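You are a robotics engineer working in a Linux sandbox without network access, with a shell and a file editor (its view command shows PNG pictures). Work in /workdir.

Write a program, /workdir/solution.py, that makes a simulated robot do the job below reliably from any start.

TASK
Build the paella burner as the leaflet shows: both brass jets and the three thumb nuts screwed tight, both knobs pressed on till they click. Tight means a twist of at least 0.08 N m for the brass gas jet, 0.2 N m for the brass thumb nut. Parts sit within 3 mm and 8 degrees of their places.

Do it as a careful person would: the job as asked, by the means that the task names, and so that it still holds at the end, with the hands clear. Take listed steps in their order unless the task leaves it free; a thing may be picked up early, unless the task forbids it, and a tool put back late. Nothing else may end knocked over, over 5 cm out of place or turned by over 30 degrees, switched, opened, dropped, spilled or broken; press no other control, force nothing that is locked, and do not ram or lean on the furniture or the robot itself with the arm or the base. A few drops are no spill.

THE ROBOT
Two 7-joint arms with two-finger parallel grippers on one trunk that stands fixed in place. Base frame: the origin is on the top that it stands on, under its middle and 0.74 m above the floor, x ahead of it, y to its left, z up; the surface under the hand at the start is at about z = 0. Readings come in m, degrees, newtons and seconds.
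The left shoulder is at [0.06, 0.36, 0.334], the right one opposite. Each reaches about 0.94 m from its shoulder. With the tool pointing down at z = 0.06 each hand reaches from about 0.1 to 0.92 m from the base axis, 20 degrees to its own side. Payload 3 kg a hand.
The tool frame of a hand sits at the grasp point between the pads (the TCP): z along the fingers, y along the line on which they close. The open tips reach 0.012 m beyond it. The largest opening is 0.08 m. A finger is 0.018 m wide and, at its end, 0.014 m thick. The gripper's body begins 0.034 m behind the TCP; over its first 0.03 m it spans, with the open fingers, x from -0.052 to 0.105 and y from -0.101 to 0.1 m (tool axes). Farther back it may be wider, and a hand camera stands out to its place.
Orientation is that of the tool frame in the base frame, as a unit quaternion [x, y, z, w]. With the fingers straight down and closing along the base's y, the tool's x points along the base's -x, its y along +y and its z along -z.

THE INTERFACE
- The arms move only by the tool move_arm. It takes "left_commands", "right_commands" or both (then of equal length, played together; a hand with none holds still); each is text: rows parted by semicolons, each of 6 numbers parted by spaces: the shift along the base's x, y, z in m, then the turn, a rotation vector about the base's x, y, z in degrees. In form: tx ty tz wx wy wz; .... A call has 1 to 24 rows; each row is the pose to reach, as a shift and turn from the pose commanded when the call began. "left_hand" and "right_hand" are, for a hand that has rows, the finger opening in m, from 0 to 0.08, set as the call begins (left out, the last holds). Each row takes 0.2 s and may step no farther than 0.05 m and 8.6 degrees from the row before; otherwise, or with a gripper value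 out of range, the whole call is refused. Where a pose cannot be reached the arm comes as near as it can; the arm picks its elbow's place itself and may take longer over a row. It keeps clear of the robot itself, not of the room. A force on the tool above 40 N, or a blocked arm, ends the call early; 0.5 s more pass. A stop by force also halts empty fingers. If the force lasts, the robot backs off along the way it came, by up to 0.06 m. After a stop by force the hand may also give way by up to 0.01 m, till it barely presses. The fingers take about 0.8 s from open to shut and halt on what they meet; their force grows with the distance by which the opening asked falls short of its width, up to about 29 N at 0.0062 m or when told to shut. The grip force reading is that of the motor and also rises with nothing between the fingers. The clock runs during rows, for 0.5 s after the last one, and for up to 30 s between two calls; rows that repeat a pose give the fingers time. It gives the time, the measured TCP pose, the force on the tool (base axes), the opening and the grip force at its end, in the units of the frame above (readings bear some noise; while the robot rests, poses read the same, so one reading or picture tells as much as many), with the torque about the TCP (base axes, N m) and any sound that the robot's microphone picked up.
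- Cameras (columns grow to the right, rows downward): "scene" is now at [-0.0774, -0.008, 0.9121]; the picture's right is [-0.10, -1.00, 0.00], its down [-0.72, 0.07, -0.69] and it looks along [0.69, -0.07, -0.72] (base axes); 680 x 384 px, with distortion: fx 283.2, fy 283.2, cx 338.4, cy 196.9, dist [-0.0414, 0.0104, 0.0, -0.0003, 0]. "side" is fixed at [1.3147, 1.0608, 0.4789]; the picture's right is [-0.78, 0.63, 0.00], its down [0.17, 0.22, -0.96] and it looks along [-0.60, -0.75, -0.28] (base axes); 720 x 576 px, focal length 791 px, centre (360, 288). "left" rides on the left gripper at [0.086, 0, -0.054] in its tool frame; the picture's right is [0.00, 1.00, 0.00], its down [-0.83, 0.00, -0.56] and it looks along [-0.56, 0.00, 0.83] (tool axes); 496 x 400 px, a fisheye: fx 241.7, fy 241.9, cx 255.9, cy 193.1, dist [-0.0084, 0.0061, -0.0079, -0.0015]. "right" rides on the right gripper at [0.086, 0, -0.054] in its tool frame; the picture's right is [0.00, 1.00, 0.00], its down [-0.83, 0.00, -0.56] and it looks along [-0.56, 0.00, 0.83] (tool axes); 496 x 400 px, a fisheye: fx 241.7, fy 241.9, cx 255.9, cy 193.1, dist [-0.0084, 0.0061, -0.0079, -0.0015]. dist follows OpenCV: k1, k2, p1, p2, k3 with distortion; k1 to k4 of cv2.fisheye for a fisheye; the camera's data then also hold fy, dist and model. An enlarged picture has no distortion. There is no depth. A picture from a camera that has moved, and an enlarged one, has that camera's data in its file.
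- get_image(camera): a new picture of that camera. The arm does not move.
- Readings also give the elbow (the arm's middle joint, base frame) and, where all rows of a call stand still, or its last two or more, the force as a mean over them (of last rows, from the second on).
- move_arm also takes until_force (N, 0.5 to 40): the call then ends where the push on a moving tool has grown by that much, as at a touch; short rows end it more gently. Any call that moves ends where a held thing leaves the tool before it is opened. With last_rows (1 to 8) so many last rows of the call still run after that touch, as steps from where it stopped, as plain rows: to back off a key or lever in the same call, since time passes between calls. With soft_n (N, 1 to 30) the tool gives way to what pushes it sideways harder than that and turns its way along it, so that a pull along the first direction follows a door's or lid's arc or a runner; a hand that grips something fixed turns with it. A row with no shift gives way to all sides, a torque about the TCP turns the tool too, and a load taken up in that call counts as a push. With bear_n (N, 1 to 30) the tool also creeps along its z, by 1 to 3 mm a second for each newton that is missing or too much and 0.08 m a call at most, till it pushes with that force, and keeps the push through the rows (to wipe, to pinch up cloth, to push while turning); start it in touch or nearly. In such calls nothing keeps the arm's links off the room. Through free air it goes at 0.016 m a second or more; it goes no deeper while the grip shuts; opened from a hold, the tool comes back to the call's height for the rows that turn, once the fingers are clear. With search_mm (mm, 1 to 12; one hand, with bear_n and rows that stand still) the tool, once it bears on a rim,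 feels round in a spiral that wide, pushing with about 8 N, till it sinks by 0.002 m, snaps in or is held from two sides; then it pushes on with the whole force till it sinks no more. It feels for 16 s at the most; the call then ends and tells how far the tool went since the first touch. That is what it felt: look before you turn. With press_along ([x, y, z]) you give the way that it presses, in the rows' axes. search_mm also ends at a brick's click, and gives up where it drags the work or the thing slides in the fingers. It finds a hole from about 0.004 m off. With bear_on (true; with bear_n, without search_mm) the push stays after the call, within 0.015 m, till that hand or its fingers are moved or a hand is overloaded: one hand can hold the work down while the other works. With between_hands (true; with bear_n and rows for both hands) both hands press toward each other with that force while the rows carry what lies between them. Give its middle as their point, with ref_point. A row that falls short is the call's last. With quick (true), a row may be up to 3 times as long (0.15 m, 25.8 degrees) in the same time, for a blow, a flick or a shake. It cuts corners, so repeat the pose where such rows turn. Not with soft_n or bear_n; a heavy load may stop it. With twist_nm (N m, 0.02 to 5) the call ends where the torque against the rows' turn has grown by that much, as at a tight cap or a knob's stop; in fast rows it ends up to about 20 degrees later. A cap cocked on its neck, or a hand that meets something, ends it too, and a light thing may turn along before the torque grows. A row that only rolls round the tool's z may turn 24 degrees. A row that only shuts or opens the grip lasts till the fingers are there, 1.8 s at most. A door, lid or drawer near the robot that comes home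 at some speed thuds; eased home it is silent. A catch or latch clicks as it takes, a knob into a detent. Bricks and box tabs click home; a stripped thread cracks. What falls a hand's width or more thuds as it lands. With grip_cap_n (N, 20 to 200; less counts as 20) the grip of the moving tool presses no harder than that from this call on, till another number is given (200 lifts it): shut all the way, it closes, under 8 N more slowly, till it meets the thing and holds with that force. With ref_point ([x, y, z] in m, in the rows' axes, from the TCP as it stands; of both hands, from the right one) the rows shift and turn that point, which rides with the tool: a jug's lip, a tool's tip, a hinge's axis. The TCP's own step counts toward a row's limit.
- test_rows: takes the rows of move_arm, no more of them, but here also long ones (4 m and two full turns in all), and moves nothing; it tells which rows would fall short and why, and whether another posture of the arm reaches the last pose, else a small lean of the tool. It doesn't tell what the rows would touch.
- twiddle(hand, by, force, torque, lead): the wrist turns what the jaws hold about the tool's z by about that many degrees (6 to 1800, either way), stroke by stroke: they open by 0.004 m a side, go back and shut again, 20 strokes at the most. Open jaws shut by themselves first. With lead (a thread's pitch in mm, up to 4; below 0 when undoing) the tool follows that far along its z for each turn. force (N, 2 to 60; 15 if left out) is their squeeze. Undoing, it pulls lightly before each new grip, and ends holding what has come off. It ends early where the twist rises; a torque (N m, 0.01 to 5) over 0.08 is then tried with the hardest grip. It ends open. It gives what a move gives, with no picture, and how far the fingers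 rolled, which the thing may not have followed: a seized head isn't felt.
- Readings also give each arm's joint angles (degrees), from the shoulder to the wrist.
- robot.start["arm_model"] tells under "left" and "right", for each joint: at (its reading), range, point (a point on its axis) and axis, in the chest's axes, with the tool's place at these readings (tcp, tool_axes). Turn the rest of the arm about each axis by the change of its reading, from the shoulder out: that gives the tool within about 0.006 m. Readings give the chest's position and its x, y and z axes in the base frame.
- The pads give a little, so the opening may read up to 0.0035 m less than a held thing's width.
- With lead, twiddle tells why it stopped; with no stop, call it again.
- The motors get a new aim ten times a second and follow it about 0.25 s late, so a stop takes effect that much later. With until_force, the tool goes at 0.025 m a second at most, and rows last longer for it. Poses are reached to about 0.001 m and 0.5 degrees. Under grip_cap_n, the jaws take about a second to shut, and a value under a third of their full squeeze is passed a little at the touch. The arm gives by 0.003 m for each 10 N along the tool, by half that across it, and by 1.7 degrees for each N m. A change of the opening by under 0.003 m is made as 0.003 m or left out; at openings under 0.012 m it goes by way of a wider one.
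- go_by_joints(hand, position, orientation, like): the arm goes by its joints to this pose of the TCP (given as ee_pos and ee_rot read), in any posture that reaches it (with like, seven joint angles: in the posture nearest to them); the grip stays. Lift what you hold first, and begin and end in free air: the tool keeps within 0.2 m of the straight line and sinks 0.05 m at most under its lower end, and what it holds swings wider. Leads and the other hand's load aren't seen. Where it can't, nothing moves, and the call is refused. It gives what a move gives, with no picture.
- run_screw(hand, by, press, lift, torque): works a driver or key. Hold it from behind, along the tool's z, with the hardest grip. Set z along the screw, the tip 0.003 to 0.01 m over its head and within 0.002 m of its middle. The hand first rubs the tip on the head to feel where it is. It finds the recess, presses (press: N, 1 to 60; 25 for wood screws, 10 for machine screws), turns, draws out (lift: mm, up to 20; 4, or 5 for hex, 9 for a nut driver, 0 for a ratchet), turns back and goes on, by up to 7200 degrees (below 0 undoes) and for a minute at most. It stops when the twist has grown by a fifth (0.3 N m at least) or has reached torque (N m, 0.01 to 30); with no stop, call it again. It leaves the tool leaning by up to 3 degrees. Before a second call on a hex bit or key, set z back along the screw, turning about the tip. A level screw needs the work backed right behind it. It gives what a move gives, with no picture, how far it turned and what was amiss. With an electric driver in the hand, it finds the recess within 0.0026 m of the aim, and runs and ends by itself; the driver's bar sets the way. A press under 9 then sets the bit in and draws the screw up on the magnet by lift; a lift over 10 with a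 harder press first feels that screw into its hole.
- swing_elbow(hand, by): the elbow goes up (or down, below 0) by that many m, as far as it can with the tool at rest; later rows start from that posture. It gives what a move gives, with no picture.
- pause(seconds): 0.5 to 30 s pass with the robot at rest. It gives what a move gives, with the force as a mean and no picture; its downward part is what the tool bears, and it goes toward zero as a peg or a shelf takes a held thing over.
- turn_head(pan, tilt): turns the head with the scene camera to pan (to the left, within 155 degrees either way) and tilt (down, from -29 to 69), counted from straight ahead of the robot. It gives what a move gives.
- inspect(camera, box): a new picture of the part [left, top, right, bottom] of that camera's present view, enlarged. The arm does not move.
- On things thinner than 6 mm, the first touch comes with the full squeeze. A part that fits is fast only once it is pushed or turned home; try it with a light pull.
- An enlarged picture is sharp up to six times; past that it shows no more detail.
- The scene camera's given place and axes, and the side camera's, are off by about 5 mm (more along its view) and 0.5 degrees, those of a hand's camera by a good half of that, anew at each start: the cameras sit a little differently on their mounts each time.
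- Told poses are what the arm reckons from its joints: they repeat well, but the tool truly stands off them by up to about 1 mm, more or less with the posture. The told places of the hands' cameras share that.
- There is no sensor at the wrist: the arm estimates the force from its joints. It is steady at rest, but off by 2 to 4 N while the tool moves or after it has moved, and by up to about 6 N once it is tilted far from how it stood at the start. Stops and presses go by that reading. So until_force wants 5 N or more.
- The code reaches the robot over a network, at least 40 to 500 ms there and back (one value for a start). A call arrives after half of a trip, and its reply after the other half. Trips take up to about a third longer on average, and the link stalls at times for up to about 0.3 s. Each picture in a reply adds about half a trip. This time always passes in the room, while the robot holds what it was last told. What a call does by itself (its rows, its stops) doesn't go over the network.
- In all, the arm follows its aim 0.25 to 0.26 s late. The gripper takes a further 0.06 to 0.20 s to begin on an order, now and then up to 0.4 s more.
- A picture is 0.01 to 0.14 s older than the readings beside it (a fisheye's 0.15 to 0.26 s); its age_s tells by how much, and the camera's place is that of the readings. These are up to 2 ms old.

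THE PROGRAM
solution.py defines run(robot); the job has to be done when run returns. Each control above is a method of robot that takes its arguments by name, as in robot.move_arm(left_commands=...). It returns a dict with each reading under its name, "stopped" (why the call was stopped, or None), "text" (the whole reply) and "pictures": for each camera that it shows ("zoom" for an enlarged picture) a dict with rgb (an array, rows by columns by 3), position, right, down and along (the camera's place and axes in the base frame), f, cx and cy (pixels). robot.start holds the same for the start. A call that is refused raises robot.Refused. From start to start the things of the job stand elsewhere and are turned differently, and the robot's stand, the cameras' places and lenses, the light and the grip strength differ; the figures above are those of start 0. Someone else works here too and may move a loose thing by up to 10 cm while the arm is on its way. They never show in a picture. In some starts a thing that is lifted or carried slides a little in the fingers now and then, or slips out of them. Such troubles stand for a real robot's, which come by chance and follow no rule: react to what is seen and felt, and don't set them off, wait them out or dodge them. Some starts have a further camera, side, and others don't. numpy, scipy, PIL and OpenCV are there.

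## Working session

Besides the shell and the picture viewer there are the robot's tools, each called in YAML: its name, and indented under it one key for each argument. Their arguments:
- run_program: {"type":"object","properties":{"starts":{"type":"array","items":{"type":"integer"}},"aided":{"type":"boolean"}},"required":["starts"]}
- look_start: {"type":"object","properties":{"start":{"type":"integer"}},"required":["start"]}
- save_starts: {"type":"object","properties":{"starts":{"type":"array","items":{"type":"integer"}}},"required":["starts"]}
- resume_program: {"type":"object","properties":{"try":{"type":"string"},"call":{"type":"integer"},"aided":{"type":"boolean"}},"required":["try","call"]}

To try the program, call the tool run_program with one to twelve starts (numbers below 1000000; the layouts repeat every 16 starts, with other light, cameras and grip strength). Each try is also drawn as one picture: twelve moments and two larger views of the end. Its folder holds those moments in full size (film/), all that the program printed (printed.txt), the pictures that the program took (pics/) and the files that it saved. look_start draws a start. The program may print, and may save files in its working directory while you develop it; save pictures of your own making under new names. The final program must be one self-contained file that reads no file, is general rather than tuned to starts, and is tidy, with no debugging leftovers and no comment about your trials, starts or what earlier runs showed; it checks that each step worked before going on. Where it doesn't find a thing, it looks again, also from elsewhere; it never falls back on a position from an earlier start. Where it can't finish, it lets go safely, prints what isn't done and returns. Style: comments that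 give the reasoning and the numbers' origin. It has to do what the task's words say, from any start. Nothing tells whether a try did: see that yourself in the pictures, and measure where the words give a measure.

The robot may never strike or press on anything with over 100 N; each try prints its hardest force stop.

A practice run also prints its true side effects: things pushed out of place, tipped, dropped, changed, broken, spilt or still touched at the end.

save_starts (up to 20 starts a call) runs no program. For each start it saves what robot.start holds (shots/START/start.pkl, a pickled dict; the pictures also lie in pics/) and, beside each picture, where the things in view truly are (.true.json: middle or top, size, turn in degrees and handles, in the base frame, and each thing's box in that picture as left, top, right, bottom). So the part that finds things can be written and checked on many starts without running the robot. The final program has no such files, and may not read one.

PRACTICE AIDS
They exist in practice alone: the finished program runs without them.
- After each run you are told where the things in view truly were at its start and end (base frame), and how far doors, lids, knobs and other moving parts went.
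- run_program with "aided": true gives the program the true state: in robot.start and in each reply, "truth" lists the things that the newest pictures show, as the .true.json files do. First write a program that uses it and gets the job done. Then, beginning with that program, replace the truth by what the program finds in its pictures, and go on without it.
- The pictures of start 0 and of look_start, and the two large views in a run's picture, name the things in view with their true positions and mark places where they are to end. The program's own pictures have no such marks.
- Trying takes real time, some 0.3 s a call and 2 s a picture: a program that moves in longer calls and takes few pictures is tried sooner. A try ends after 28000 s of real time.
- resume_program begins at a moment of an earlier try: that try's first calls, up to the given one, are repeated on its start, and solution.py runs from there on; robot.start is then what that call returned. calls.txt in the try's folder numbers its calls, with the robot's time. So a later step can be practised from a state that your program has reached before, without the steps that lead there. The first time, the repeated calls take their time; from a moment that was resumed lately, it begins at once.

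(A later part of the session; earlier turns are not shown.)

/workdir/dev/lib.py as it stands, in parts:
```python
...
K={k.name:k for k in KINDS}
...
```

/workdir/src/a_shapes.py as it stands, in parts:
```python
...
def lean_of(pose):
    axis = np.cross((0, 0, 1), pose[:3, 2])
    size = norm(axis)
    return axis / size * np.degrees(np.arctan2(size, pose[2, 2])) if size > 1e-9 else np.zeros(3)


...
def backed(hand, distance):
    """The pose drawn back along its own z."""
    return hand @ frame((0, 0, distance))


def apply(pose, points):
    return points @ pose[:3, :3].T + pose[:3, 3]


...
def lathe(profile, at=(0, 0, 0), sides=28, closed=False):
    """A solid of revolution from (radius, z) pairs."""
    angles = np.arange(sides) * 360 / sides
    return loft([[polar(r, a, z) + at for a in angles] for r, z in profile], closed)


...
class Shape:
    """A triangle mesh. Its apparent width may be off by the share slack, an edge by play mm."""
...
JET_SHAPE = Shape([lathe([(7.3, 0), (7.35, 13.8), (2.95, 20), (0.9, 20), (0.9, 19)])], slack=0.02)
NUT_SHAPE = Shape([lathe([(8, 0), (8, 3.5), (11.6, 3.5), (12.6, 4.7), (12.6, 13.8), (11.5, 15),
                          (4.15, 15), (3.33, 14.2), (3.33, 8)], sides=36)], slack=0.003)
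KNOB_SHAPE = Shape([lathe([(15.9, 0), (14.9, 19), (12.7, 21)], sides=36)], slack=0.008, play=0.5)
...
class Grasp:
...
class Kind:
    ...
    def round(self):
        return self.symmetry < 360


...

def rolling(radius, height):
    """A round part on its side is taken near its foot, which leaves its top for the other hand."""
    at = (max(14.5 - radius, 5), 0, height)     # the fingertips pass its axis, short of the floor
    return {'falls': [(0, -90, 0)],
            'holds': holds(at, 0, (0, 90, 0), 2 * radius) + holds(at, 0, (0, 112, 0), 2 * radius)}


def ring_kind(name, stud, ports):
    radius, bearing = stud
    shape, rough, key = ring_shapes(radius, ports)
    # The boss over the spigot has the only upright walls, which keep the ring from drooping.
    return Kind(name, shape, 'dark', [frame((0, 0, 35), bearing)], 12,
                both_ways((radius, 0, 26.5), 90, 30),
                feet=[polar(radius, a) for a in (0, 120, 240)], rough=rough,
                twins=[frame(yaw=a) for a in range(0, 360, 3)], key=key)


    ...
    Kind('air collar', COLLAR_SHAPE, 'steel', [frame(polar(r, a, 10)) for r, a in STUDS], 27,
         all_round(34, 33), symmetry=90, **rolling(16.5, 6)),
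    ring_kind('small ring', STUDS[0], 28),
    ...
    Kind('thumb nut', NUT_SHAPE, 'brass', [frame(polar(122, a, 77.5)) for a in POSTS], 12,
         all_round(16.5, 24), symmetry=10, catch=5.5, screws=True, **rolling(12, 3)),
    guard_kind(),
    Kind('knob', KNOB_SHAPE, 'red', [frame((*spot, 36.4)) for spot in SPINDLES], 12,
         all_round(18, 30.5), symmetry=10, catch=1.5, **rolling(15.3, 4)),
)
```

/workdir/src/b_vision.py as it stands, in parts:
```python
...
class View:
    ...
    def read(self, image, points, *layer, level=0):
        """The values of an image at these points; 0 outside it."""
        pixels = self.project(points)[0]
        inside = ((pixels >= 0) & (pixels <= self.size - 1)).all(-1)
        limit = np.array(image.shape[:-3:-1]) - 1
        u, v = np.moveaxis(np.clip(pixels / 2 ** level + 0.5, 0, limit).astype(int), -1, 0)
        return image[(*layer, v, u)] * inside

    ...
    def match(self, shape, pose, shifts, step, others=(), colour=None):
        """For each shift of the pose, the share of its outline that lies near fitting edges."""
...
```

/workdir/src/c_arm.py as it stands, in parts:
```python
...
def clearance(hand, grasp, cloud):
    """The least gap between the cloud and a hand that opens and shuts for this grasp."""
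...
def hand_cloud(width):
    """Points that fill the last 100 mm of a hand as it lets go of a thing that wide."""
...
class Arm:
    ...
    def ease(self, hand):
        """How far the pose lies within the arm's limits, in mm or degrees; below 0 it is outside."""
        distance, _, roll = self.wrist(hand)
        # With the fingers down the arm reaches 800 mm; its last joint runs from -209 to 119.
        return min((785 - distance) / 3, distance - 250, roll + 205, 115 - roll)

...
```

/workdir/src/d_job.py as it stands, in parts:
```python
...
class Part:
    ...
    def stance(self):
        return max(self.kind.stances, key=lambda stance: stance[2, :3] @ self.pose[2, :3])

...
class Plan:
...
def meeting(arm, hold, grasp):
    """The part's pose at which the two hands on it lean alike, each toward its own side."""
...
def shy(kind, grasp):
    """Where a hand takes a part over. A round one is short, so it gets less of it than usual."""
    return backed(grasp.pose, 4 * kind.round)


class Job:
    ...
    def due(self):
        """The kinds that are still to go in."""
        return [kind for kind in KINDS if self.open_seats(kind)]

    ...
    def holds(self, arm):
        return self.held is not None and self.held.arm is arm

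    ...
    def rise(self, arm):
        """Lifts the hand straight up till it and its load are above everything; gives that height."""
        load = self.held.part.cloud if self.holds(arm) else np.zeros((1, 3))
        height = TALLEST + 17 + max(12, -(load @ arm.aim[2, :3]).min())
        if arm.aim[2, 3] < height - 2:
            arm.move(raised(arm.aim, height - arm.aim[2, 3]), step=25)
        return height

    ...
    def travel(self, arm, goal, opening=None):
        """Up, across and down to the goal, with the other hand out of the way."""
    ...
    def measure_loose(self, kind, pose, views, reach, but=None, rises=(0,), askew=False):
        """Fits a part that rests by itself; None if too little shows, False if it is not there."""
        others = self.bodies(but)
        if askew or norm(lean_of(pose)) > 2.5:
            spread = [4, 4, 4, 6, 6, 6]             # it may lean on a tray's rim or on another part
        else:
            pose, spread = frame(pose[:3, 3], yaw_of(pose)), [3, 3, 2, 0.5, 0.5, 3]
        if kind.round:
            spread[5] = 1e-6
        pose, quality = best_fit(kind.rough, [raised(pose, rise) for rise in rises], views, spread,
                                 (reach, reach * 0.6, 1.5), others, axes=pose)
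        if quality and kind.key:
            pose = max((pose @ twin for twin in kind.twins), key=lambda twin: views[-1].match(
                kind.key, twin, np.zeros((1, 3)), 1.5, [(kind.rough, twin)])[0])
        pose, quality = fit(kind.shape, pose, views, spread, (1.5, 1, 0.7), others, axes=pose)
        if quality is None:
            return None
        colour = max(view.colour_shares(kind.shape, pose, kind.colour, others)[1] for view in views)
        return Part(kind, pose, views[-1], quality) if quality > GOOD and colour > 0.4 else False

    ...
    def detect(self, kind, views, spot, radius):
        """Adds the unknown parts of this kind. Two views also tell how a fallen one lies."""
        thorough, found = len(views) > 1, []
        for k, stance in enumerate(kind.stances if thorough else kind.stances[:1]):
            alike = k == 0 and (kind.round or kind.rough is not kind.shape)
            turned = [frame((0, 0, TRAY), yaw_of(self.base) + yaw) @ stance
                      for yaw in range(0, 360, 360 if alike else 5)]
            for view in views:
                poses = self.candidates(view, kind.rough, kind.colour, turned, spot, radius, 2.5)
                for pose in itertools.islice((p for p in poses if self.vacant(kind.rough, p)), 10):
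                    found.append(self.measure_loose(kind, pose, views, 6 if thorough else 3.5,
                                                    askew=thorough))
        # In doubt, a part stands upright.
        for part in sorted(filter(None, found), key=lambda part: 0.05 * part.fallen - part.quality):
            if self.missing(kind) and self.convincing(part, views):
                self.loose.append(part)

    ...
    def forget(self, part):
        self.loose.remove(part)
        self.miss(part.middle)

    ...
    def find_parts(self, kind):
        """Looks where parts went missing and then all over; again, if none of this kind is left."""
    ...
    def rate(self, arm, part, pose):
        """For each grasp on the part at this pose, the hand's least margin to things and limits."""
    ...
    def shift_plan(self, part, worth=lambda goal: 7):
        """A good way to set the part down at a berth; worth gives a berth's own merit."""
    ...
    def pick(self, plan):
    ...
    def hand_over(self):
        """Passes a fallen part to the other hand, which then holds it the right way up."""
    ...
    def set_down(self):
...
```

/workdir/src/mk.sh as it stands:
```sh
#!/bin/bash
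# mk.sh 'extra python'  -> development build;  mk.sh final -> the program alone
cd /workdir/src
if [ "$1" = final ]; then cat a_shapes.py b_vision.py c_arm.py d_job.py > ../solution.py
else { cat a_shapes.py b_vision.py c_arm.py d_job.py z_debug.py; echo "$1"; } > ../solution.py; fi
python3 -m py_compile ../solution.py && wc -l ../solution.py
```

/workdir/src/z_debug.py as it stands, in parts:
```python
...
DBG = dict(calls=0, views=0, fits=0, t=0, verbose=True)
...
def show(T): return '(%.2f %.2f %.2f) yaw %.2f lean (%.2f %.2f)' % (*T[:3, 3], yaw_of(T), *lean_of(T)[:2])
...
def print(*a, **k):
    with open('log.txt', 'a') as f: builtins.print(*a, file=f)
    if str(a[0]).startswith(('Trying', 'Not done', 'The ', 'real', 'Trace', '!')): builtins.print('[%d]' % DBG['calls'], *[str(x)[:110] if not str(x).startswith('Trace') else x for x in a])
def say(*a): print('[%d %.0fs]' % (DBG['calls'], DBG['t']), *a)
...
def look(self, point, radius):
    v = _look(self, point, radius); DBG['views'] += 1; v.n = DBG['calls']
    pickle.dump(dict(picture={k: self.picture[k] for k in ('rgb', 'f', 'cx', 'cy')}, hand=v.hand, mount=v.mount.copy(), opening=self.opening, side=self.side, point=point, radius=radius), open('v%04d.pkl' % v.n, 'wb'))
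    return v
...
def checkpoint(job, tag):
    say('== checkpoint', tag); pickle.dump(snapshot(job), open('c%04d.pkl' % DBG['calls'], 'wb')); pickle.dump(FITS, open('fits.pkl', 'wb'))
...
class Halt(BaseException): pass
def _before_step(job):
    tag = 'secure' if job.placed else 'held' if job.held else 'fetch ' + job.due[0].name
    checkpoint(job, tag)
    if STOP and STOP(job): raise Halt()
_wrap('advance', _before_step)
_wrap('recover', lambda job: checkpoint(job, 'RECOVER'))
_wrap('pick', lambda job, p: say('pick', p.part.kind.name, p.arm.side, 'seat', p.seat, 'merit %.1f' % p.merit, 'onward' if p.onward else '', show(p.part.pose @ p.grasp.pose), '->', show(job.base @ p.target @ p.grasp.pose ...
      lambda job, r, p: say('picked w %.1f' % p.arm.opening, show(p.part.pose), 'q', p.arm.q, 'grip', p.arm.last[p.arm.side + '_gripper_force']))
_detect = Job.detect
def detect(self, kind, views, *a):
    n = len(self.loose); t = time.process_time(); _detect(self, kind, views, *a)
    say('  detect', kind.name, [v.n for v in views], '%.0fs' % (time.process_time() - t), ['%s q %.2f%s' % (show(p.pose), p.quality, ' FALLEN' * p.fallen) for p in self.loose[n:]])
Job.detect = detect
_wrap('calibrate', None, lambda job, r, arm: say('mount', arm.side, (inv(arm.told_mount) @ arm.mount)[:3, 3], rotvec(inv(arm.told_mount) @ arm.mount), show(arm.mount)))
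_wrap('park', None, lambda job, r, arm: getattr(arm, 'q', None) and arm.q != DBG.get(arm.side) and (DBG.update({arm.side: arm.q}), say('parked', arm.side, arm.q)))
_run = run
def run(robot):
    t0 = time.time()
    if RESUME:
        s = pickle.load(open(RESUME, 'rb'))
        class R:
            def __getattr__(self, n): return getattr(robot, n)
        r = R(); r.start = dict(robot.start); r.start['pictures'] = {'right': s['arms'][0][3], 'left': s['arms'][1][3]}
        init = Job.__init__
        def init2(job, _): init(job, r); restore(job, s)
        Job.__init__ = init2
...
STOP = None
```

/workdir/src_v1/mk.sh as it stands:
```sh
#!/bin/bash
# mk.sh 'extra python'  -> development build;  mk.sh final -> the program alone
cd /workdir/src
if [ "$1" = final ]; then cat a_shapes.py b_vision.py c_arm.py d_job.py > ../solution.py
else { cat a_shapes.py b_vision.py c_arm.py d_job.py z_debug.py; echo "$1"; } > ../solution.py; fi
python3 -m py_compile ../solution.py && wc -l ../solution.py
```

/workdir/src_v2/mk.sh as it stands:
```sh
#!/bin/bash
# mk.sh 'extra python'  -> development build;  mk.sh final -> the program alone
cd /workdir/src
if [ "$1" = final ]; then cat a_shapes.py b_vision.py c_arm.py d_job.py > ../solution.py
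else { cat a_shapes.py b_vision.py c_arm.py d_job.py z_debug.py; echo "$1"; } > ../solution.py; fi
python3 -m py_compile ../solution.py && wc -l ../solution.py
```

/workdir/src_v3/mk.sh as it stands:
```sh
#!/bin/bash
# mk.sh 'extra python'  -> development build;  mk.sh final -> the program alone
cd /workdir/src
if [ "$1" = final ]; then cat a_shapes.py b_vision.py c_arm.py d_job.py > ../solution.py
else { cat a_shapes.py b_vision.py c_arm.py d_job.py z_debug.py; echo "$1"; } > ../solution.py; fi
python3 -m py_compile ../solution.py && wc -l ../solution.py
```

```bash
cd /workdir; awk '/^\[50[0-9] |^\[5[1-3][0-9] |^Trying/' runs/030_start21/log.txt | grep -v "parked" | cut -c1-200 | head -30; echo; awk '/^\[3[5-9][0-9] |^Trying/' runs/030_start19/log.txt | grep -v "parked" | cut -c1-200 | head -30; echo; grep -h "passed its limit" runs/030_start*/log.txt | cut -c1-250 | head -3
```

```text
[500 915s] pick thumb nut left seat 1 merit 8.4  (533.14 339.40 20.57) yaw -117.22 lean (-0.02 -0.04) -> (571.88 32.42 94.14) yaw -67.18 lean (0.02 0.04)
[503 924s]   fit#458 (1 of 5) measure_loose thumb nut [503] (533.43 339.98 4.40) yaw 2.78 lean (0.48 -0.22) q 0.78
[503 924s]   fit#462 measure_loose/pick/fetch thumb nut [503] (533.55 340.20 4.68) yaw 2.78 lean (0.62 -0.21) q 0.82
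[503 924s]   fit#463 (0 of 1) measure_loose thumb nut [500, 503] (533.34 339.78 4.19) yaw 2.78 lean (0.39 -0.21) q 0.77
[503 924s]   fit#464 measure_loose/pick/fetch thumb nut [500, 503] (533.36 339.83 4.27) yaw 2.78 lean (0.42 -0.11) q 0.8
[507 931s] picked w 22.7 (0.36 -0.02 -17.13) yaw 119.85 lean (-0.05 0.27) q [13.3, 24.0, -8.7, 140.4, 12.3, 16.0, -123.4] grip 32.7
[507 931s] == checkpoint held
[508 933s] move_arm left {} (533.20 340.30 135.40) yaw -117.07 lean (0.16 -0.04) w 0.0 F [-0.9, -0.9, -0.4] T [0.09, -0.15, 0.0] ['heard: thud', 'stopped in row 4 (left hand): the held thing left the 
Trying again: the left hand was stopped: stopped in row 4 (left hand): the held thing left the tool; the commanded pose is now the measured one.
[508 933s] == checkpoint RECOVER
[509 934s] == checkpoint fetch thumb nut
[513 939s]   detect thumb nut [511, 513] 4s ['(547.15 342.99 5.00) yaw 2.80 lean (-2.75 1.43) q 0.70']
[515 946s] pick thumb nut left seat 1 merit 8.4  (547.03 343.82 22.01) yaw -77.08 lean (-2.10 -1.62) -> (571.88 32.42 94.14) yaw -67.18 lean (0.02 0.04)
[518 954s]   fit#529 (0 of 1) measure_loose thumb nut [518] (547.17 344.12 4.42) yaw 2.91 lean (0.50 0.14) q 0.86
[518 954s]   fit#530 measure_loose/pick/fetch thumb nut [518] (547.05 344.61 4.94) yaw 2.91 lean (0.60 0.15) q 0.87
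[518 954s]   fit#531 (0 of 1) measure_loose thumb nut [515, 518] (547.21 344.00 4.34) yaw 2.91 lean (0.33 0.08) q 0.82
[518 954s]   fit#532 measure_loose/pick/fetch thumb nut [515, 518] (547.17 344.16 4.54) yaw 2.91 lean (0.33 0.08) q 0.83
[522 961s] picked w 22.5 (-0.21 0.03 -16.67) yaw 79.84 lean (0.09 -0.32) q [9.6, 25.1, -6.4, 137.8, 7.2, 17.6, -80.0] grip 33.0
[522 961s] == checkpoint held
[527 967s]   fit#533 (0 of 1) measure_held thumb nut [526, 527] (-0.10 -0.03 -16.76) yaw 79.84 lean (0.11 -0.35) q 0.88
[527 967s]   fit#534 measure_base/line_up/insert/advance base [526, 527] (515.22 -75.78 0.10) yaw 2.82 lean (0.02 0.01) q 0.8
[529 972s] move_arm left {'until_force': 6} (571.30 32.40 100.40) yaw -66.74 lean (0.09 0.35) w 22.2 F [-0.1, 0.0, 0.4] T [0.01, -0.04, 0.1] ["stopped in row 8 (left hand): the force on the tool chang
[530 973s] == checkpoint secure
[533 975s]   fit#535 measure_base/secure/advance base [532, 533] (515.33 -75.58 -0.21) yaw 2.78 lean (-0.01 0.01) q 0.79
[533 975s]   fit#536 (0 of 1) secure thumb nut [532, 533] (570.85 33.51 83.85) yaw 12.78 lean (0.34 0.05) q 0.86

[351 658s]   fit#371 (0 of 1) measure_held pan rest [350, 351] (0.18 0.01 -14.75) yaw -0.42 lean (-0.42 -0.23) q 0.91
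[351 658s]   fit#372 measure_base/line_up/insert/advance base [350, 351] (520.05 -74.74 0.09) yaw 0.10 lean (-0.04 0.03) q 0.77
[354 668s] == checkpoint secure
[357 670s]   fit#373 measure_base/secure/advance base [356, 357] (520.05 -74.85 0.27) yaw 0.17 lean (-0.02 0.03) q 0.77
[357 670s]   fit#374 (0 of 1) secure pan rest [356, 357] (581.94 -180.69 66.55) yaw 119.97 lean (0.82 0.52) q 0.9
[357 670s] == checkpoint fetch pan rest
[362 682s]   fit#388 measure_loose/survey/fetch/advance thumb nut [362] (484.92 327.67 3.11) yaw 0.04 lean (0.08 0.09) q 0.52
[362 682s] pick pan rest left seat 1 merit 6.4  (596.81 326.81 18.55) yaw -90.07 lean (0.01 0.12) -> (580.77 31.01 80.70) yaw -119.83 lean (-0.02 0.03)
[366 692s]   fit#389 (0 of 5) measure_loose pan rest [366] (597.44 324.37 3.61) yaw -92.74 lean (-0.10 -0.09) q 0.22
[366 692s]   fit#394 measure_loose/pick/fetch pan rest [366] (597.64 324.10 3.45) yaw -93.05 lean (-0.17 -0.13) q 0.24
Trying again: the pan rest is no longer where it was seen.
[366 692s] == checkpoint RECOVER
[367 694s] == checkpoint fetch pan rest
[372 701s]   detect pan rest [370, 372] 32s ['(584.04 299.78 4.79) yaw -92.61 lean (0.16 0.48) q 0.92']
[374 733s]   fit#584 measure_loose/survey/fetch/advance thumb nut [374] (484.97 327.80 2.82) yaw 0.04 lean (0.08 0.03) q 0.54
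[374 733s] pick pan rest left seat 1 merit 1.9  (584.24 299.99 18.51) yaw -92.49 lean (0.02 0.14) -> (580.77 31.01 80.70) yaw -119.83 lean (-0.02 0.03)
[377 741s]   fit#587 (0 of 1) measure_loose pan rest [377] (584.17 300.19 4.70) yaw -92.53 lean (0.23 0.00) q 0.85
[377 741s]   fit#588 measure_loose/pick/fetch pan rest [377] (584.17 300.25 4.80) yaw -92.53 lean (0.35 -0.01) q 0.86
[377 741s]   fit#589 (0 of 1) measure_loose pan rest [374, 377] (584.15 300.03 4.55) yaw -92.54 lean (0.15 0.07) q 0.9
[377 741s]   fit#590 measure_loose/pick/fetch pan rest [374, 377] (584.14 300.01 4.54) yaw -92.55 lean (0.25 0.08) q 0.91
[381 748s] picked w 23.6 (-0.07 0.02 -14.76) yaw 0.20 lean (0.08 0.09) q [14.8, 29.3, -7.1, 129.8, 8.6, 21.6, -92.2] grip 30.1
[381 748s] == checkpoint held
[386 754s]   fit#591 (0 of 1) measure_held pan rest [385, 386] (-0.33 0.06 -14.47) yaw 0.53 lean (0.15 0.08) q 0.85
[386 754s]   fit#592 measure_base/line_up/insert/advance base [385, 386] (519.91 -74.60 0.15) yaw 0.13 lean (0.01 0.03) q 0.81
[389 763s] == checkpoint secure
[392 765s]   fit#593 measure_base/secure/advance base [391, 392] (519.88 -74.60 0.21) yaw 0.08 lean (0.01 0.02) q 0.84
[392 765s]   fit#594 (0 of 1) secure pan rest [391, 392] (580.92 31.27 66.78) yaw -119.97 lean (-1.32 0.42) q 0.89
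[392 765s] == checkpoint fetch pan rest
[395 775s] pick pan rest right seat None merit 2.7  (596.86 152.69 42.33) yaw 89.93 lean (0.01 0.11) -> (509.05 -402.32 42.50) yaw -179.92 lean (0.00 0.00)
[399 788s]   fit#603 (0 of 1) measure_loose pan rest [399] (596.88 204.71 4.48) yaw -89.97 lean (0.02 0.12) q 0.86

[160 278s] move_arm right {'until_force': 6} (587.60 -30.40 36.40) yaw 112.02 lean (-0.74 -0.89) w 14.0 F [1.0, 0.8, -0.8] T [-0.21, 0.24, 0.04] ['stopped in row 8 (right hand): the force on the tool passed its limit at 40 N (the readings are from af
```

```bash
cd /workdir; grep -h "^check" runs/030_start*/log.txt | python3 -c "
import sys,collections,re
d=collections.defaultdict(list)
for l in sys.stdin:
    m=re.match(r'check (.*) gap (\S+) misfit (\S+) q (\S+)',l); d[m[1]].append([float(x) for x in m.groups()[1:]])
import numpy as np
for k,v in d.items():
    v=np.array(v); print(k,len(v),'gap',np.percentile(v[:,0],[0,25,50,75,100]),'misfit max',v[:,1].max(),'q min',v[:,2].min(), np.percentile(v[:,2],10))
"; grep -h "^gap" runs/030_start*/log.txt | awk '{print $2}' | sort -n | awk '{a[NR]=$1} END{print a[1],a[int(NR/2)],a[NR]}'; grep -h "'heard" runs/030_start*/log.txt | grep -o "until_force': [0-9]*\|heard: [a-z]*" | paste - - | sort | uniq -c; grep -c "bear_n" runs/030_start*/log.txt
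```

```text
jet 48 gap [0.   0.3  2.05 3.3  3.5 ] misfit max 0.7 q min 0.79 0.807
air collar 24 gap [-0.4 -0.2 -0.1  0.1  0.1] misfit max 0.8 q min 0.89 0.91
small ring 12 gap [-0.1   0.1   0.15  0.2   0.3 ] misfit max 1.0 q min 0.93 0.941
large ring 12 gap [-0.3   0.    0.1   0.15  0.3 ] misfit max 1.0 q min 0.91 0.92
pan rest 36 gap [-0.5   0.    0.35  0.5   0.7 ] misfit max 1.7 q min 0.81 0.82
thumb nut 72 gap [-0.2 -0.1  2.5  6.   6.6] misfit max 1.8 q min 0.82 0.83
wind guard 36 gap [-0.6  -0.1  -0.05  0.1   0.4 ] misfit max 1.0 q min 0.93 0.955
knob 48 gap [-0.6  0.1  0.5  1.4  1.8] misfit max 1.1 q min 0.78 0.79
-1.3164824604792642 0.10349122510479702 6.334433221436413
      1 heard: snap	
     15 heard: snap	until_force': 30
      2 heard: snap	until_force': 36
      1 heard: thud	until_force': 30
      5 until_force': 30	heard: snap
      1 until_force': 36	heard: snap
runs/030_start18/log.txt:0
runs/030_start19/log.txt:2
runs/030_start20/log.txt:1
runs/030_start21/log.txt:1
runs/030_start22/log.txt:1
runs/030_start23/log.txt:2
runs/030_start24/log.txt:0
runs/030_start25/log.txt:0
runs/030_start26/log.txt:2
runs/030_start27/log.txt:1
runs/030_start28/log.txt:0
runs/030_start29/log.txt:1
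```

```bash
cd /workdir; cat dev/lib.py | head -60; cat dev/ov.py; grep -n "air collar" runs/030_start22/log.txt | cut -c1-170 | head -20
```

```text
import pickle, sys, glob, time, json
import numpy as np
from PIL import Image, ImageDraw
for f in ('a_shapes','b_vision','c_arm','d_job'):
    exec(compile(open('/workdir/src/%s.py'%f).read(), '/workdir/src/%s.py'%f, 'exec'))
np.set_printoptions(precision=2, suppress=True, linewidth=200)
K={k.name:k for k in KINDS}
SH={'base':BASE_SHAPE}
for k in KINDS:
    SH[k.name]=k.shape
    if k.rough is not k.shape: SH[k.name+'~']=k.rough
def show(T): return '(%.2f %.2f %.2f) yaw %.2f lean (%.2f %.2f)' % (*T[:3, 3], yaw_of(T), *lean_of(T)[:2])
def rdir(r): return r if r.startswith('/') else glob.glob('/workdir/runs/%s*'%r)[0]
def load(r,n,mount=None):
    d=pickle.load(open('%s/v%04d.pkl'%(rdir(r),n),'rb'))
    v=View(d['picture'],d['hand'],d['mount'] if mount is None else mount,d['opening']); v.n=n; v.d=d
    return v
def fits(r): return pickle.load(open(rdir(r)+'/fits.pkl','rb'))
def draw(v,items,scale=2,gamma=0.7,others=(),label=None):
    im=Image.fromarray((255*(v.rgb/255.)**gamma).astype(np.uint8)); im=im.resize((int(im.width*scale),int(im.height*scale)),Image.BICUBIC)
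    d=ImageDraw.Draw(im)
    cols=[(255,0,0),(0,255,0),(255,0,255),(0,255,255),(255,255,0),(255,128,0)]
    for i,(s,T) in enumerate(items):
        p,_=v.outline(s,T,list(others)+[x for j,x in enumerate(items) if j!=i and x[0] is not s],4)
        for u,w in (v.project(p)[0]+0.5)*scale: d.ellipse((u-.8,w-.8,u+.8,w+.8),fill=cols[i%6])
    d.text((3,3),label or 'v%d'%v.n,fill=(255,255,0))
    return im
def sheet(ims,cols=2,out='/workdir/dev/m.png'):
    w=max(i.width for i in ims); h=max(i.height for i in ims)
    W=Image.new('RGB',(w*min(cols,len(ims)),h*((len(ims)+cols-1)//cols)))
    for k,i in enumerate(ims): W.paste(i,((k%cols)*w,(k//cols)*h))
    W.save(out)
class FakeArm(Arm):
    def __init__(self, side, a):
        self.side=side; self.sign = 1 if side == 'left' else -1
        self.shoulder = np.array([60, 360 * self.sign]); self.aim,self.mount,self.told_mount,self.lens=a; self.pose=self.aim
def job_at(r,n):
    s=pickle.load(open('%s/c%04d.pkl'%(rdir(r),n),'rb'))
    job=Job.__new__(Job); job.arms=[FakeArm(x,a) for x,a in zip(('right','left'),s['arms'])]
    job.base = s['base']; job.trays=[ConvexHull(p) for p in s.get('trays',[])]; job.hints = s['hints']; job.held=job.placed=None; job.snags=0; job.bumps=[]; job.swept=True
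    job.loose = [Part(K[n], T) for n, T in s['loose']]; job.built = {(K[n], i): Part(K[n], T) for (n, i), T in s['built'].items()}
    return job
# ov.py RUN SCALE COLS a,b c,d ...   each group: fit numbers drawn on the views of the first;  vN: a plain view
exec(open('/workdir/dev/lib.py').read())
r=sys.argv[1]; scale=float(sys.argv[2]); cols=int(sys.argv[3]); ims=[]
for g in sys.argv[4:]:
    if g.startswith('v'):
        ims.append(draw(load(r,int(g[1:])),[],scale)); continue
    F=fits(r); fs=[F[int(x)] for x in g.split(',')]
    for n in fs[0]['views']:
        v=load(r,n,fs[0]['mount'])
        ims.append(draw(v,[(SH[f['name']],f['pose']) for f in fs],scale,others=[(SH[s],T) for s,T in fs[0]['others'] if s and s not in [f['name'] for f in fs]],label='v%d fit %s'%(n,g)))
sheet(ims,cols)
12:[17 30s]   detect air collar [17] 0s ['(657.88 -294.40 3.81) yaw 2.03 lean (-0.02 0.04) q 0.88', '(657.90 -359.56 3.85) yaw 2.03 lean (0.01 0.07) q 0.85']
80:[233 374s] == checkpoint fetch air collar
81:[237 381s] pick air collar right seat 0 merit 8.7  (658.58 -360.41 34.80) yaw -27.97 lean (-0.04 0.20) -> (547.98 -95.52 44.09) yaw 62.08 lean (0.01 -0.01)
82:[240 387s]   fit#200 (1 of 2) measure_loose air collar [240] (657.17 -359.47 3.89) yaw 2.03 lean (0.21 0.31) q 0.81
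83:[240 387s]   fit#201 measure_loose/pick/fetch air collar [240] (657.40 -359.63 3.75) yaw 2.03 lean (0.01 0.13) q 0.94
84:[240 387s]   fit#202 (0 of 1) measure_loose air collar [237, 240] (657.12 -359.47 3.96) yaw 2.03 lean (0.16 0.30) q 0.82
85:[240 387s]   fit#203 measure_loose/pick/fetch air collar [237, 240] (657.24 -359.54 3.90) yaw 2.03 lean (0.05 0.19) q 0.91
88:[249 403s]   fit#204 (0 of 1) measure_held air collar [248, 249] (0.51 0.04 -34.01) yaw 30.05 lean (0.03 0.06) q 0.96
93:[255 413s]   fit#207 (0 of 1) secure air collar [254, 255] (548.12 -95.71 9.84) yaw 92.13 lean (0.06 0.03) q 0.91
94:check air collar gap -0.2 misfit 0.2 q 0.91
95:[255 413s] == checkpoint fetch air collar
96:[258 418s] pick air collar right seat 1 merit 8.7  (658.54 -294.26 34.73) yaw -27.97 lean (-0.11 0.10) -> (587.17 -30.15 43.99) yaw 62.13 lean (-0.01 0.01)
97:[261 424s]   fit#211 (1 of 2) measure_loose air collar [261] (657.57 -294.87 3.65) yaw 2.03 lean (0.03 0.05) q 0.83
98:[261 424s]   fit#212 measure_loose/pick/fetch air collar [261] (657.45 -294.80 3.78) yaw 2.03 lean (0.01 0.04) q 0.94
99:[261 424s]   fit#213 (0 of 1) measure_loose air collar [258, 261] (657.51 -294.84 3.72) yaw 2.03 lean (0.03 0.05) q 0.8
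100:[261 424s]   fit#214 measure_loose/pick/fetch air collar [258, 261] (657.42 -294.79 3.81) yaw 2.03 lean (0.01 0.03) q 0.89
103:[270 439s]   fit#215 (0 of 1) measure_held air collar [269, 270] (-0.11 0.14 -34.05) yaw 29.91 lean (0.21 0.04) q 0.96
108:[276 450s]   fit#218 (0 of 1) secure air collar [275, 276] (586.90 -29.98 9.56) yaw 92.04 lean (0.07 0.04) q 0.92
109:check air collar gap 0.0 misfit 0.1 q 0.92
```

```bash
cd /workdir; python3 dev/ov.py 030_start22 1.2 3 v237 v240 v248 v249 v254 v255; python3 -c "
from PIL import Image; print(Image.open('/workdir/dev/m.png').size)"
```

```text
(1785, 1190)
```

View /workdir/dev/m.png

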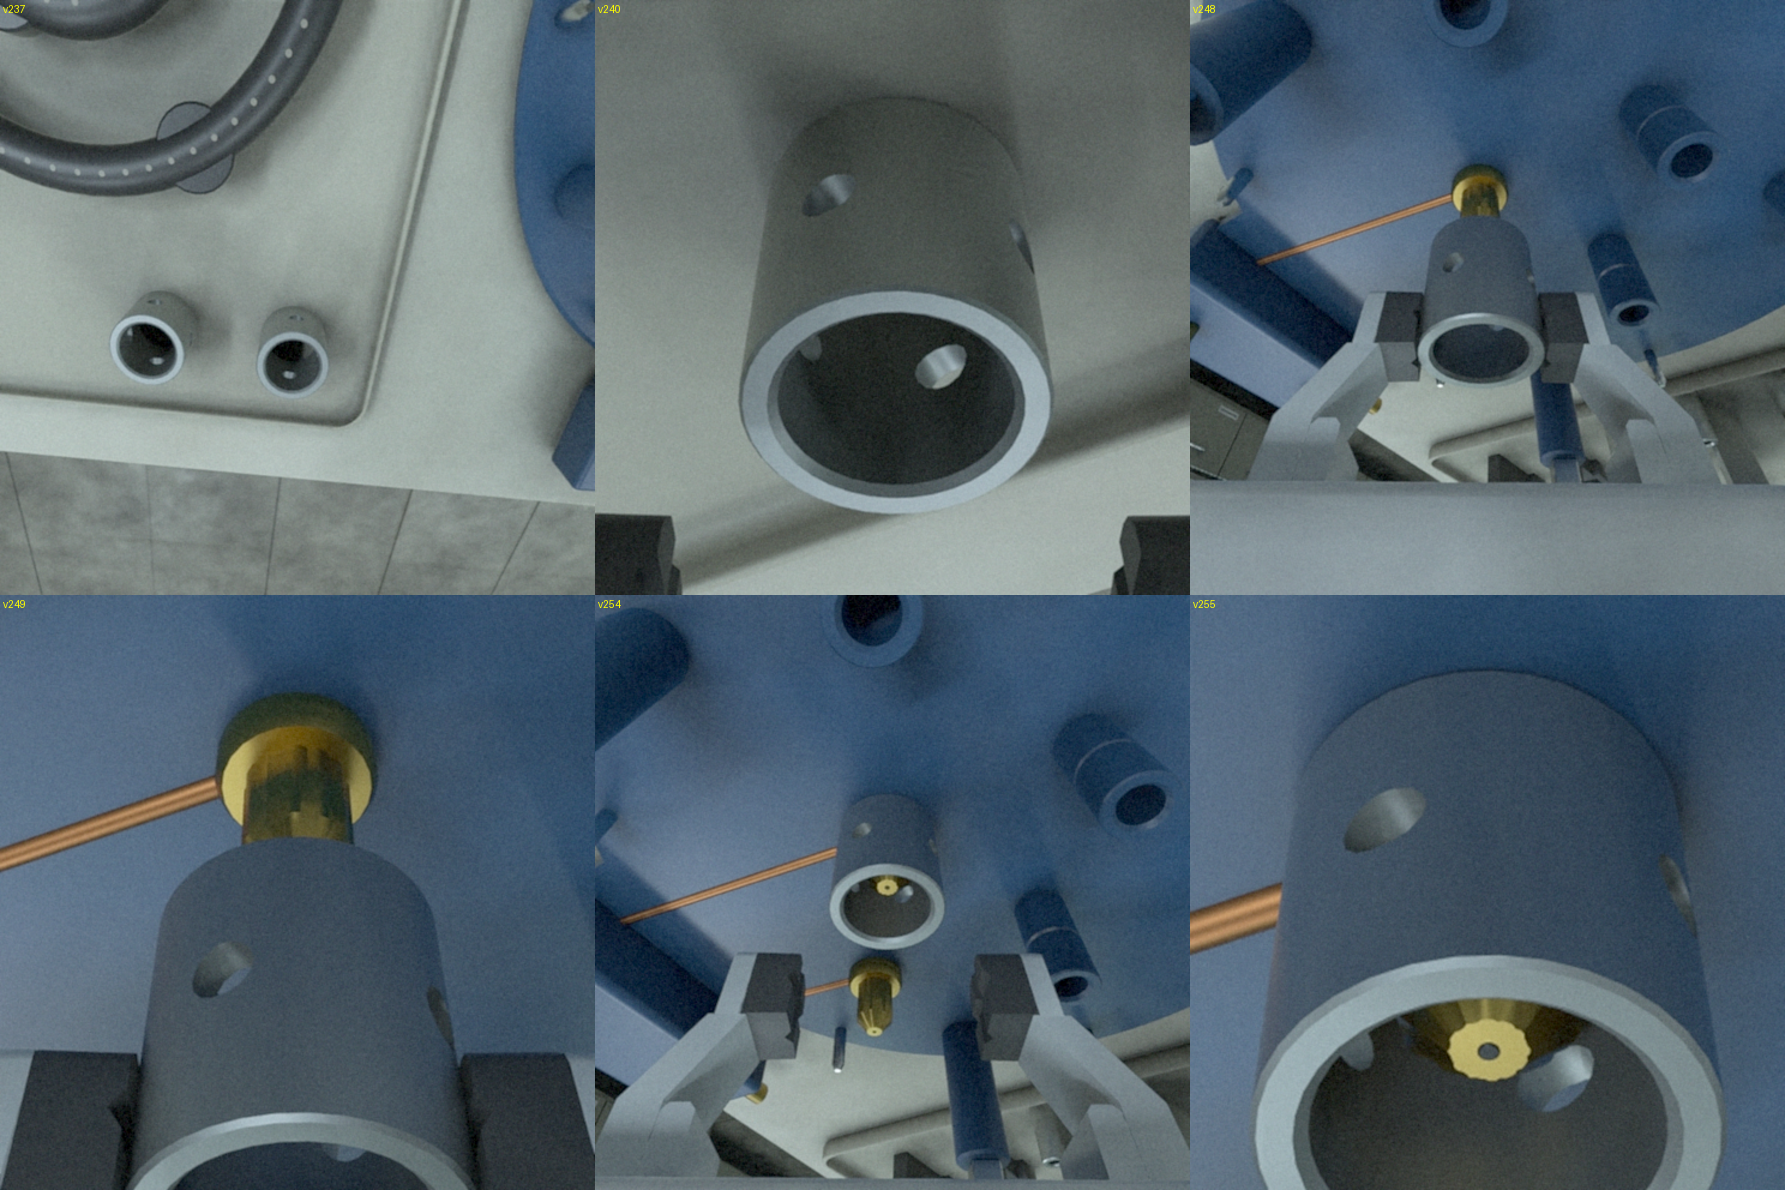

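```bash
cd /workdir; cp -r src src_v4; cd src; python3 - <<'EOF'
p='a_shapes.py'; s=open(p).read()
old=s[s.index("def rolling(radius, height):"):s.index("def ring_kind(")]
new='''def rolling(radius, height, inverted=None):
    """A round part on its side, or upside down, is taken by its foot, at these heights of the TCP.

    That leaves its top for the other hand.
    """
    at = (max(14.5 - radius, 5), 0, height)     # the fingertips pass its axis, short of the floor
    falls = [(0, -90, 0)]
    fallen = holds(at, 0, (0, 90, 0), 2 * radius) + holds(at, 0, (0, 112, 0), 2 * radius)
    if inverted is not None:
        falls.append((180, 0, 0))
        for yaw in range(0, 180, 20):
            fallen += holds((0, 0, inverted), yaw, (180, 0, 0), 2 * radius)
    return {'falls': falls, 'holds': fallen}


'''
s=s.replace(old,new)
s=s.replace("**rolling(16.5, 6))","**rolling(16.5, 6, 3))").replace("**rolling(12, 3))","**rolling(12, 3, 0.5))").replace("**rolling(15.3, 4))","**rolling(15.3, 4, 3))")
s=s.replace("""NUT_SHAPE = Shape([lathe([(8, 0), (8, 3.5), (11.6, 3.5), (12.6, 4.7), (12.6, 13.8), (11.5, 15),
                          (4.15, 15), (3.33, 14.2), (3.33, 8)], sides=36)], slack=0.003)""",
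"""NUT_SHAPE = Shape([lathe([(3.33, 0), (8, 0), (8, 3.5), (11.6, 3.5), (12.6, 4.7), (12.6, 13.8),
                          (11.5, 15), (4.15, 15), (3.33, 14.2)], sides=36, closed=True)], slack=0.003)""")
open(p,'w').write(s)
p='d_job.py'; s=open(p).read()
s=s.replace("        if askew or norm(lean_of(pose)) > 2.5:\n","        if askew or pose[2, 2] < np.cos(np.radians(2.5)):\n")
s=s.replace("            alike = k == 0 and (kind.round or kind.rough is not kind.shape)\n","            alike = abs(stance[2, 2]) > 0.99 and (kind.round or kind.rough is not kind.shape)\n")
open(p,'w').write(s)
p='z_debug.py'; s=open(p).read()
s=s.replace("""    if STOP and STOP(job): raise Halt()
""","""    if STOP and STOP(job): raise Halt()
    if SABOTAGE and job.trays is not None and all(a.calibrated for a in job.arms) and not job.held and not job.placed:
        todo = DBG.setdefault('sabotage', SABOTAGE(job))
        if job.due[0].name in todo:
            k = todo.pop(job.due[0].name); print('! sabotage', job.due[0].name, k); (sabotage(job, job.due[0], k) if isinstance(k, int) else k(job)); checkpoint(job, 'sabotaged')
def sabotage(job, kind, k):
    job.find_parts(kind); plans = []
    for part in [p for p in job.loose if p.kind is kind and not p.fallen]:
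        for arm, other in (job.arms, job.arms[::-1]):
            for grasp, taking in zip(kind.grasps, job.rate(arm, part, part.pose)):
                g = Grasp(shy(kind, grasp), grasp.width)
                for hold in kind.holds if taking > 0 else ():
                    if (kind.stances[k] @ hold.pose)[2, 2] < 0.9: continue
                    pose = meeting(arm, g, hold)
                    room = min(clearance(g.pose, g, apply(hold.pose, hand_cloud(hold.width))) - 1, 7, arm.ease(pose @ g.pose) / 3, other.ease(pose @ hold.pose) / 3)
                    if room > 0: plans.append((room * taking, Plan(room, arm, part, g, inv(job.base) @ part.pose, onward=Grasp(backed(hold.pose, -4 * kind.round), hold.width, False)), hold))
    if not plans: print('! no sabotage plan'); return
    _, plan, hold = max(plans, key=lambda p: p[0]); part = plan.part
    job.pick(plan); job.hand_over(); job.held.grasp = hold
    job.held = job.shift_plan(part); arm = job.held.arm; job.set_down(); say('laid', show(part.pose)); job.rise(arm)
    job.travel(arm, backed(arm.aim, -(arm.aim[2, 3] - 60))); arm.look(part.middle, kind.shape.radius + 10); job.forget(part); job.rise(arm)
""")
s+="SABOTAGE = None\n"
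open(p,'w').write(s)
EOF
cat > /workdir/dev/x5.py <<'EOF'
exec(open('/workdir/dev/lib.py').read())
for name in ('jet','air collar','thumb nut','knob'):
    kind=K[name]
    for k in range(1,len(kind.stances)):
        best=[]
        for hold in kind.holds:
            if (kind.stances[k] @ hold.pose)[2,2]<0.9: continue
            cloud=apply(hold.pose,hand_cloud(hold.width))
            r=[clearance(shy(kind,g),g,cloud) for g in kind.grasps]
            H=kind.stances[k] @ hold.pose
            best.append((round(max(r),1), round((hand_cloud(hold.width) @ H[2,:3]).min()+H[2,3],1)))
        print(name,k,best[:4])
EOF
python3 /workdir/dev/x5.py; grep -n "guard" d_job.py | head -5
```

```text
jet 1 [(np.float64(2.2), np.float64(2.6)), (np.float64(2.0), np.float64(2.6)), (np.float64(0.0), np.float64(0.1)), (np.float64(1.7), np.float64(0.1))]
air collar 1 [(np.float64(0.0), np.float64(9.5)), (np.float64(27.0), np.float64(9.5)), (np.float64(32.5), np.float64(7.0)), (np.float64(47.8), np.float64(7.0))]
air collar 2 [(np.float64(100.0), np.float64(22.0)), (np.float64(100.0), np.float64(22.0)), (np.float64(100.0), np.float64(22.0)), (np.float64(100.0), np.float64(22.0))]
thumb nut 1 [(np.float64(0.0), np.float64(5.6)), (np.float64(0.0), np.float64(5.6)), (np.float64(0.0), np.float64(3.1)), (np.float64(3.0), np.float64(3.1))]
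thumb nut 2 [(np.float64(4.2), np.float64(2.5)), (np.float64(4.2), np.float64(2.5)), (np.float64(4.2), np.float64(2.5)), (np.float64(4.2), np.float64(2.5))]
knob 1 [(np.float64(0.0), np.float64(8.9)), (np.float64(0.0), np.float64(8.9)), (np.float64(0.0), np.float64(6.4)), (np.float64(6.3), np.float64(6.4))]
knob 2 [(np.float64(8.9), np.float64(6.0)), (np.float64(8.9), np.float64(6.0)), (np.float64(8.9), np.float64(6.0)), (np.float64(8.9), np.float64(6.0))]
176:            arm.move(goal, step=5, settle=True, opening=opening, guard=12)
509:        arm.move(backed(hand, 25), step=5, guard=12)
510:        arm.move(hand, step=4, settle=True, guard=10)
595:            arm.move(raised(seated, lift), step=5, settle=True, guard=12)
603:        arm.move(raised(seated, kind.entry + 3), step=3, settle=True, guard=8)
```

```bash
cd /workdir/src; ./mk.sh "
def SABOTAGE(job):
    r = np.random.default_rng(int(abs(job.base[0, 3]) * 1000)); a = int(r.integers(2)); b = int(r.integers(2))
    return {'jet': 1, 'air collar': 1 + a, 'thumb nut': 1 + b, 'knob': 2 - a}
"
```

```text
1699 ../solution.py
```

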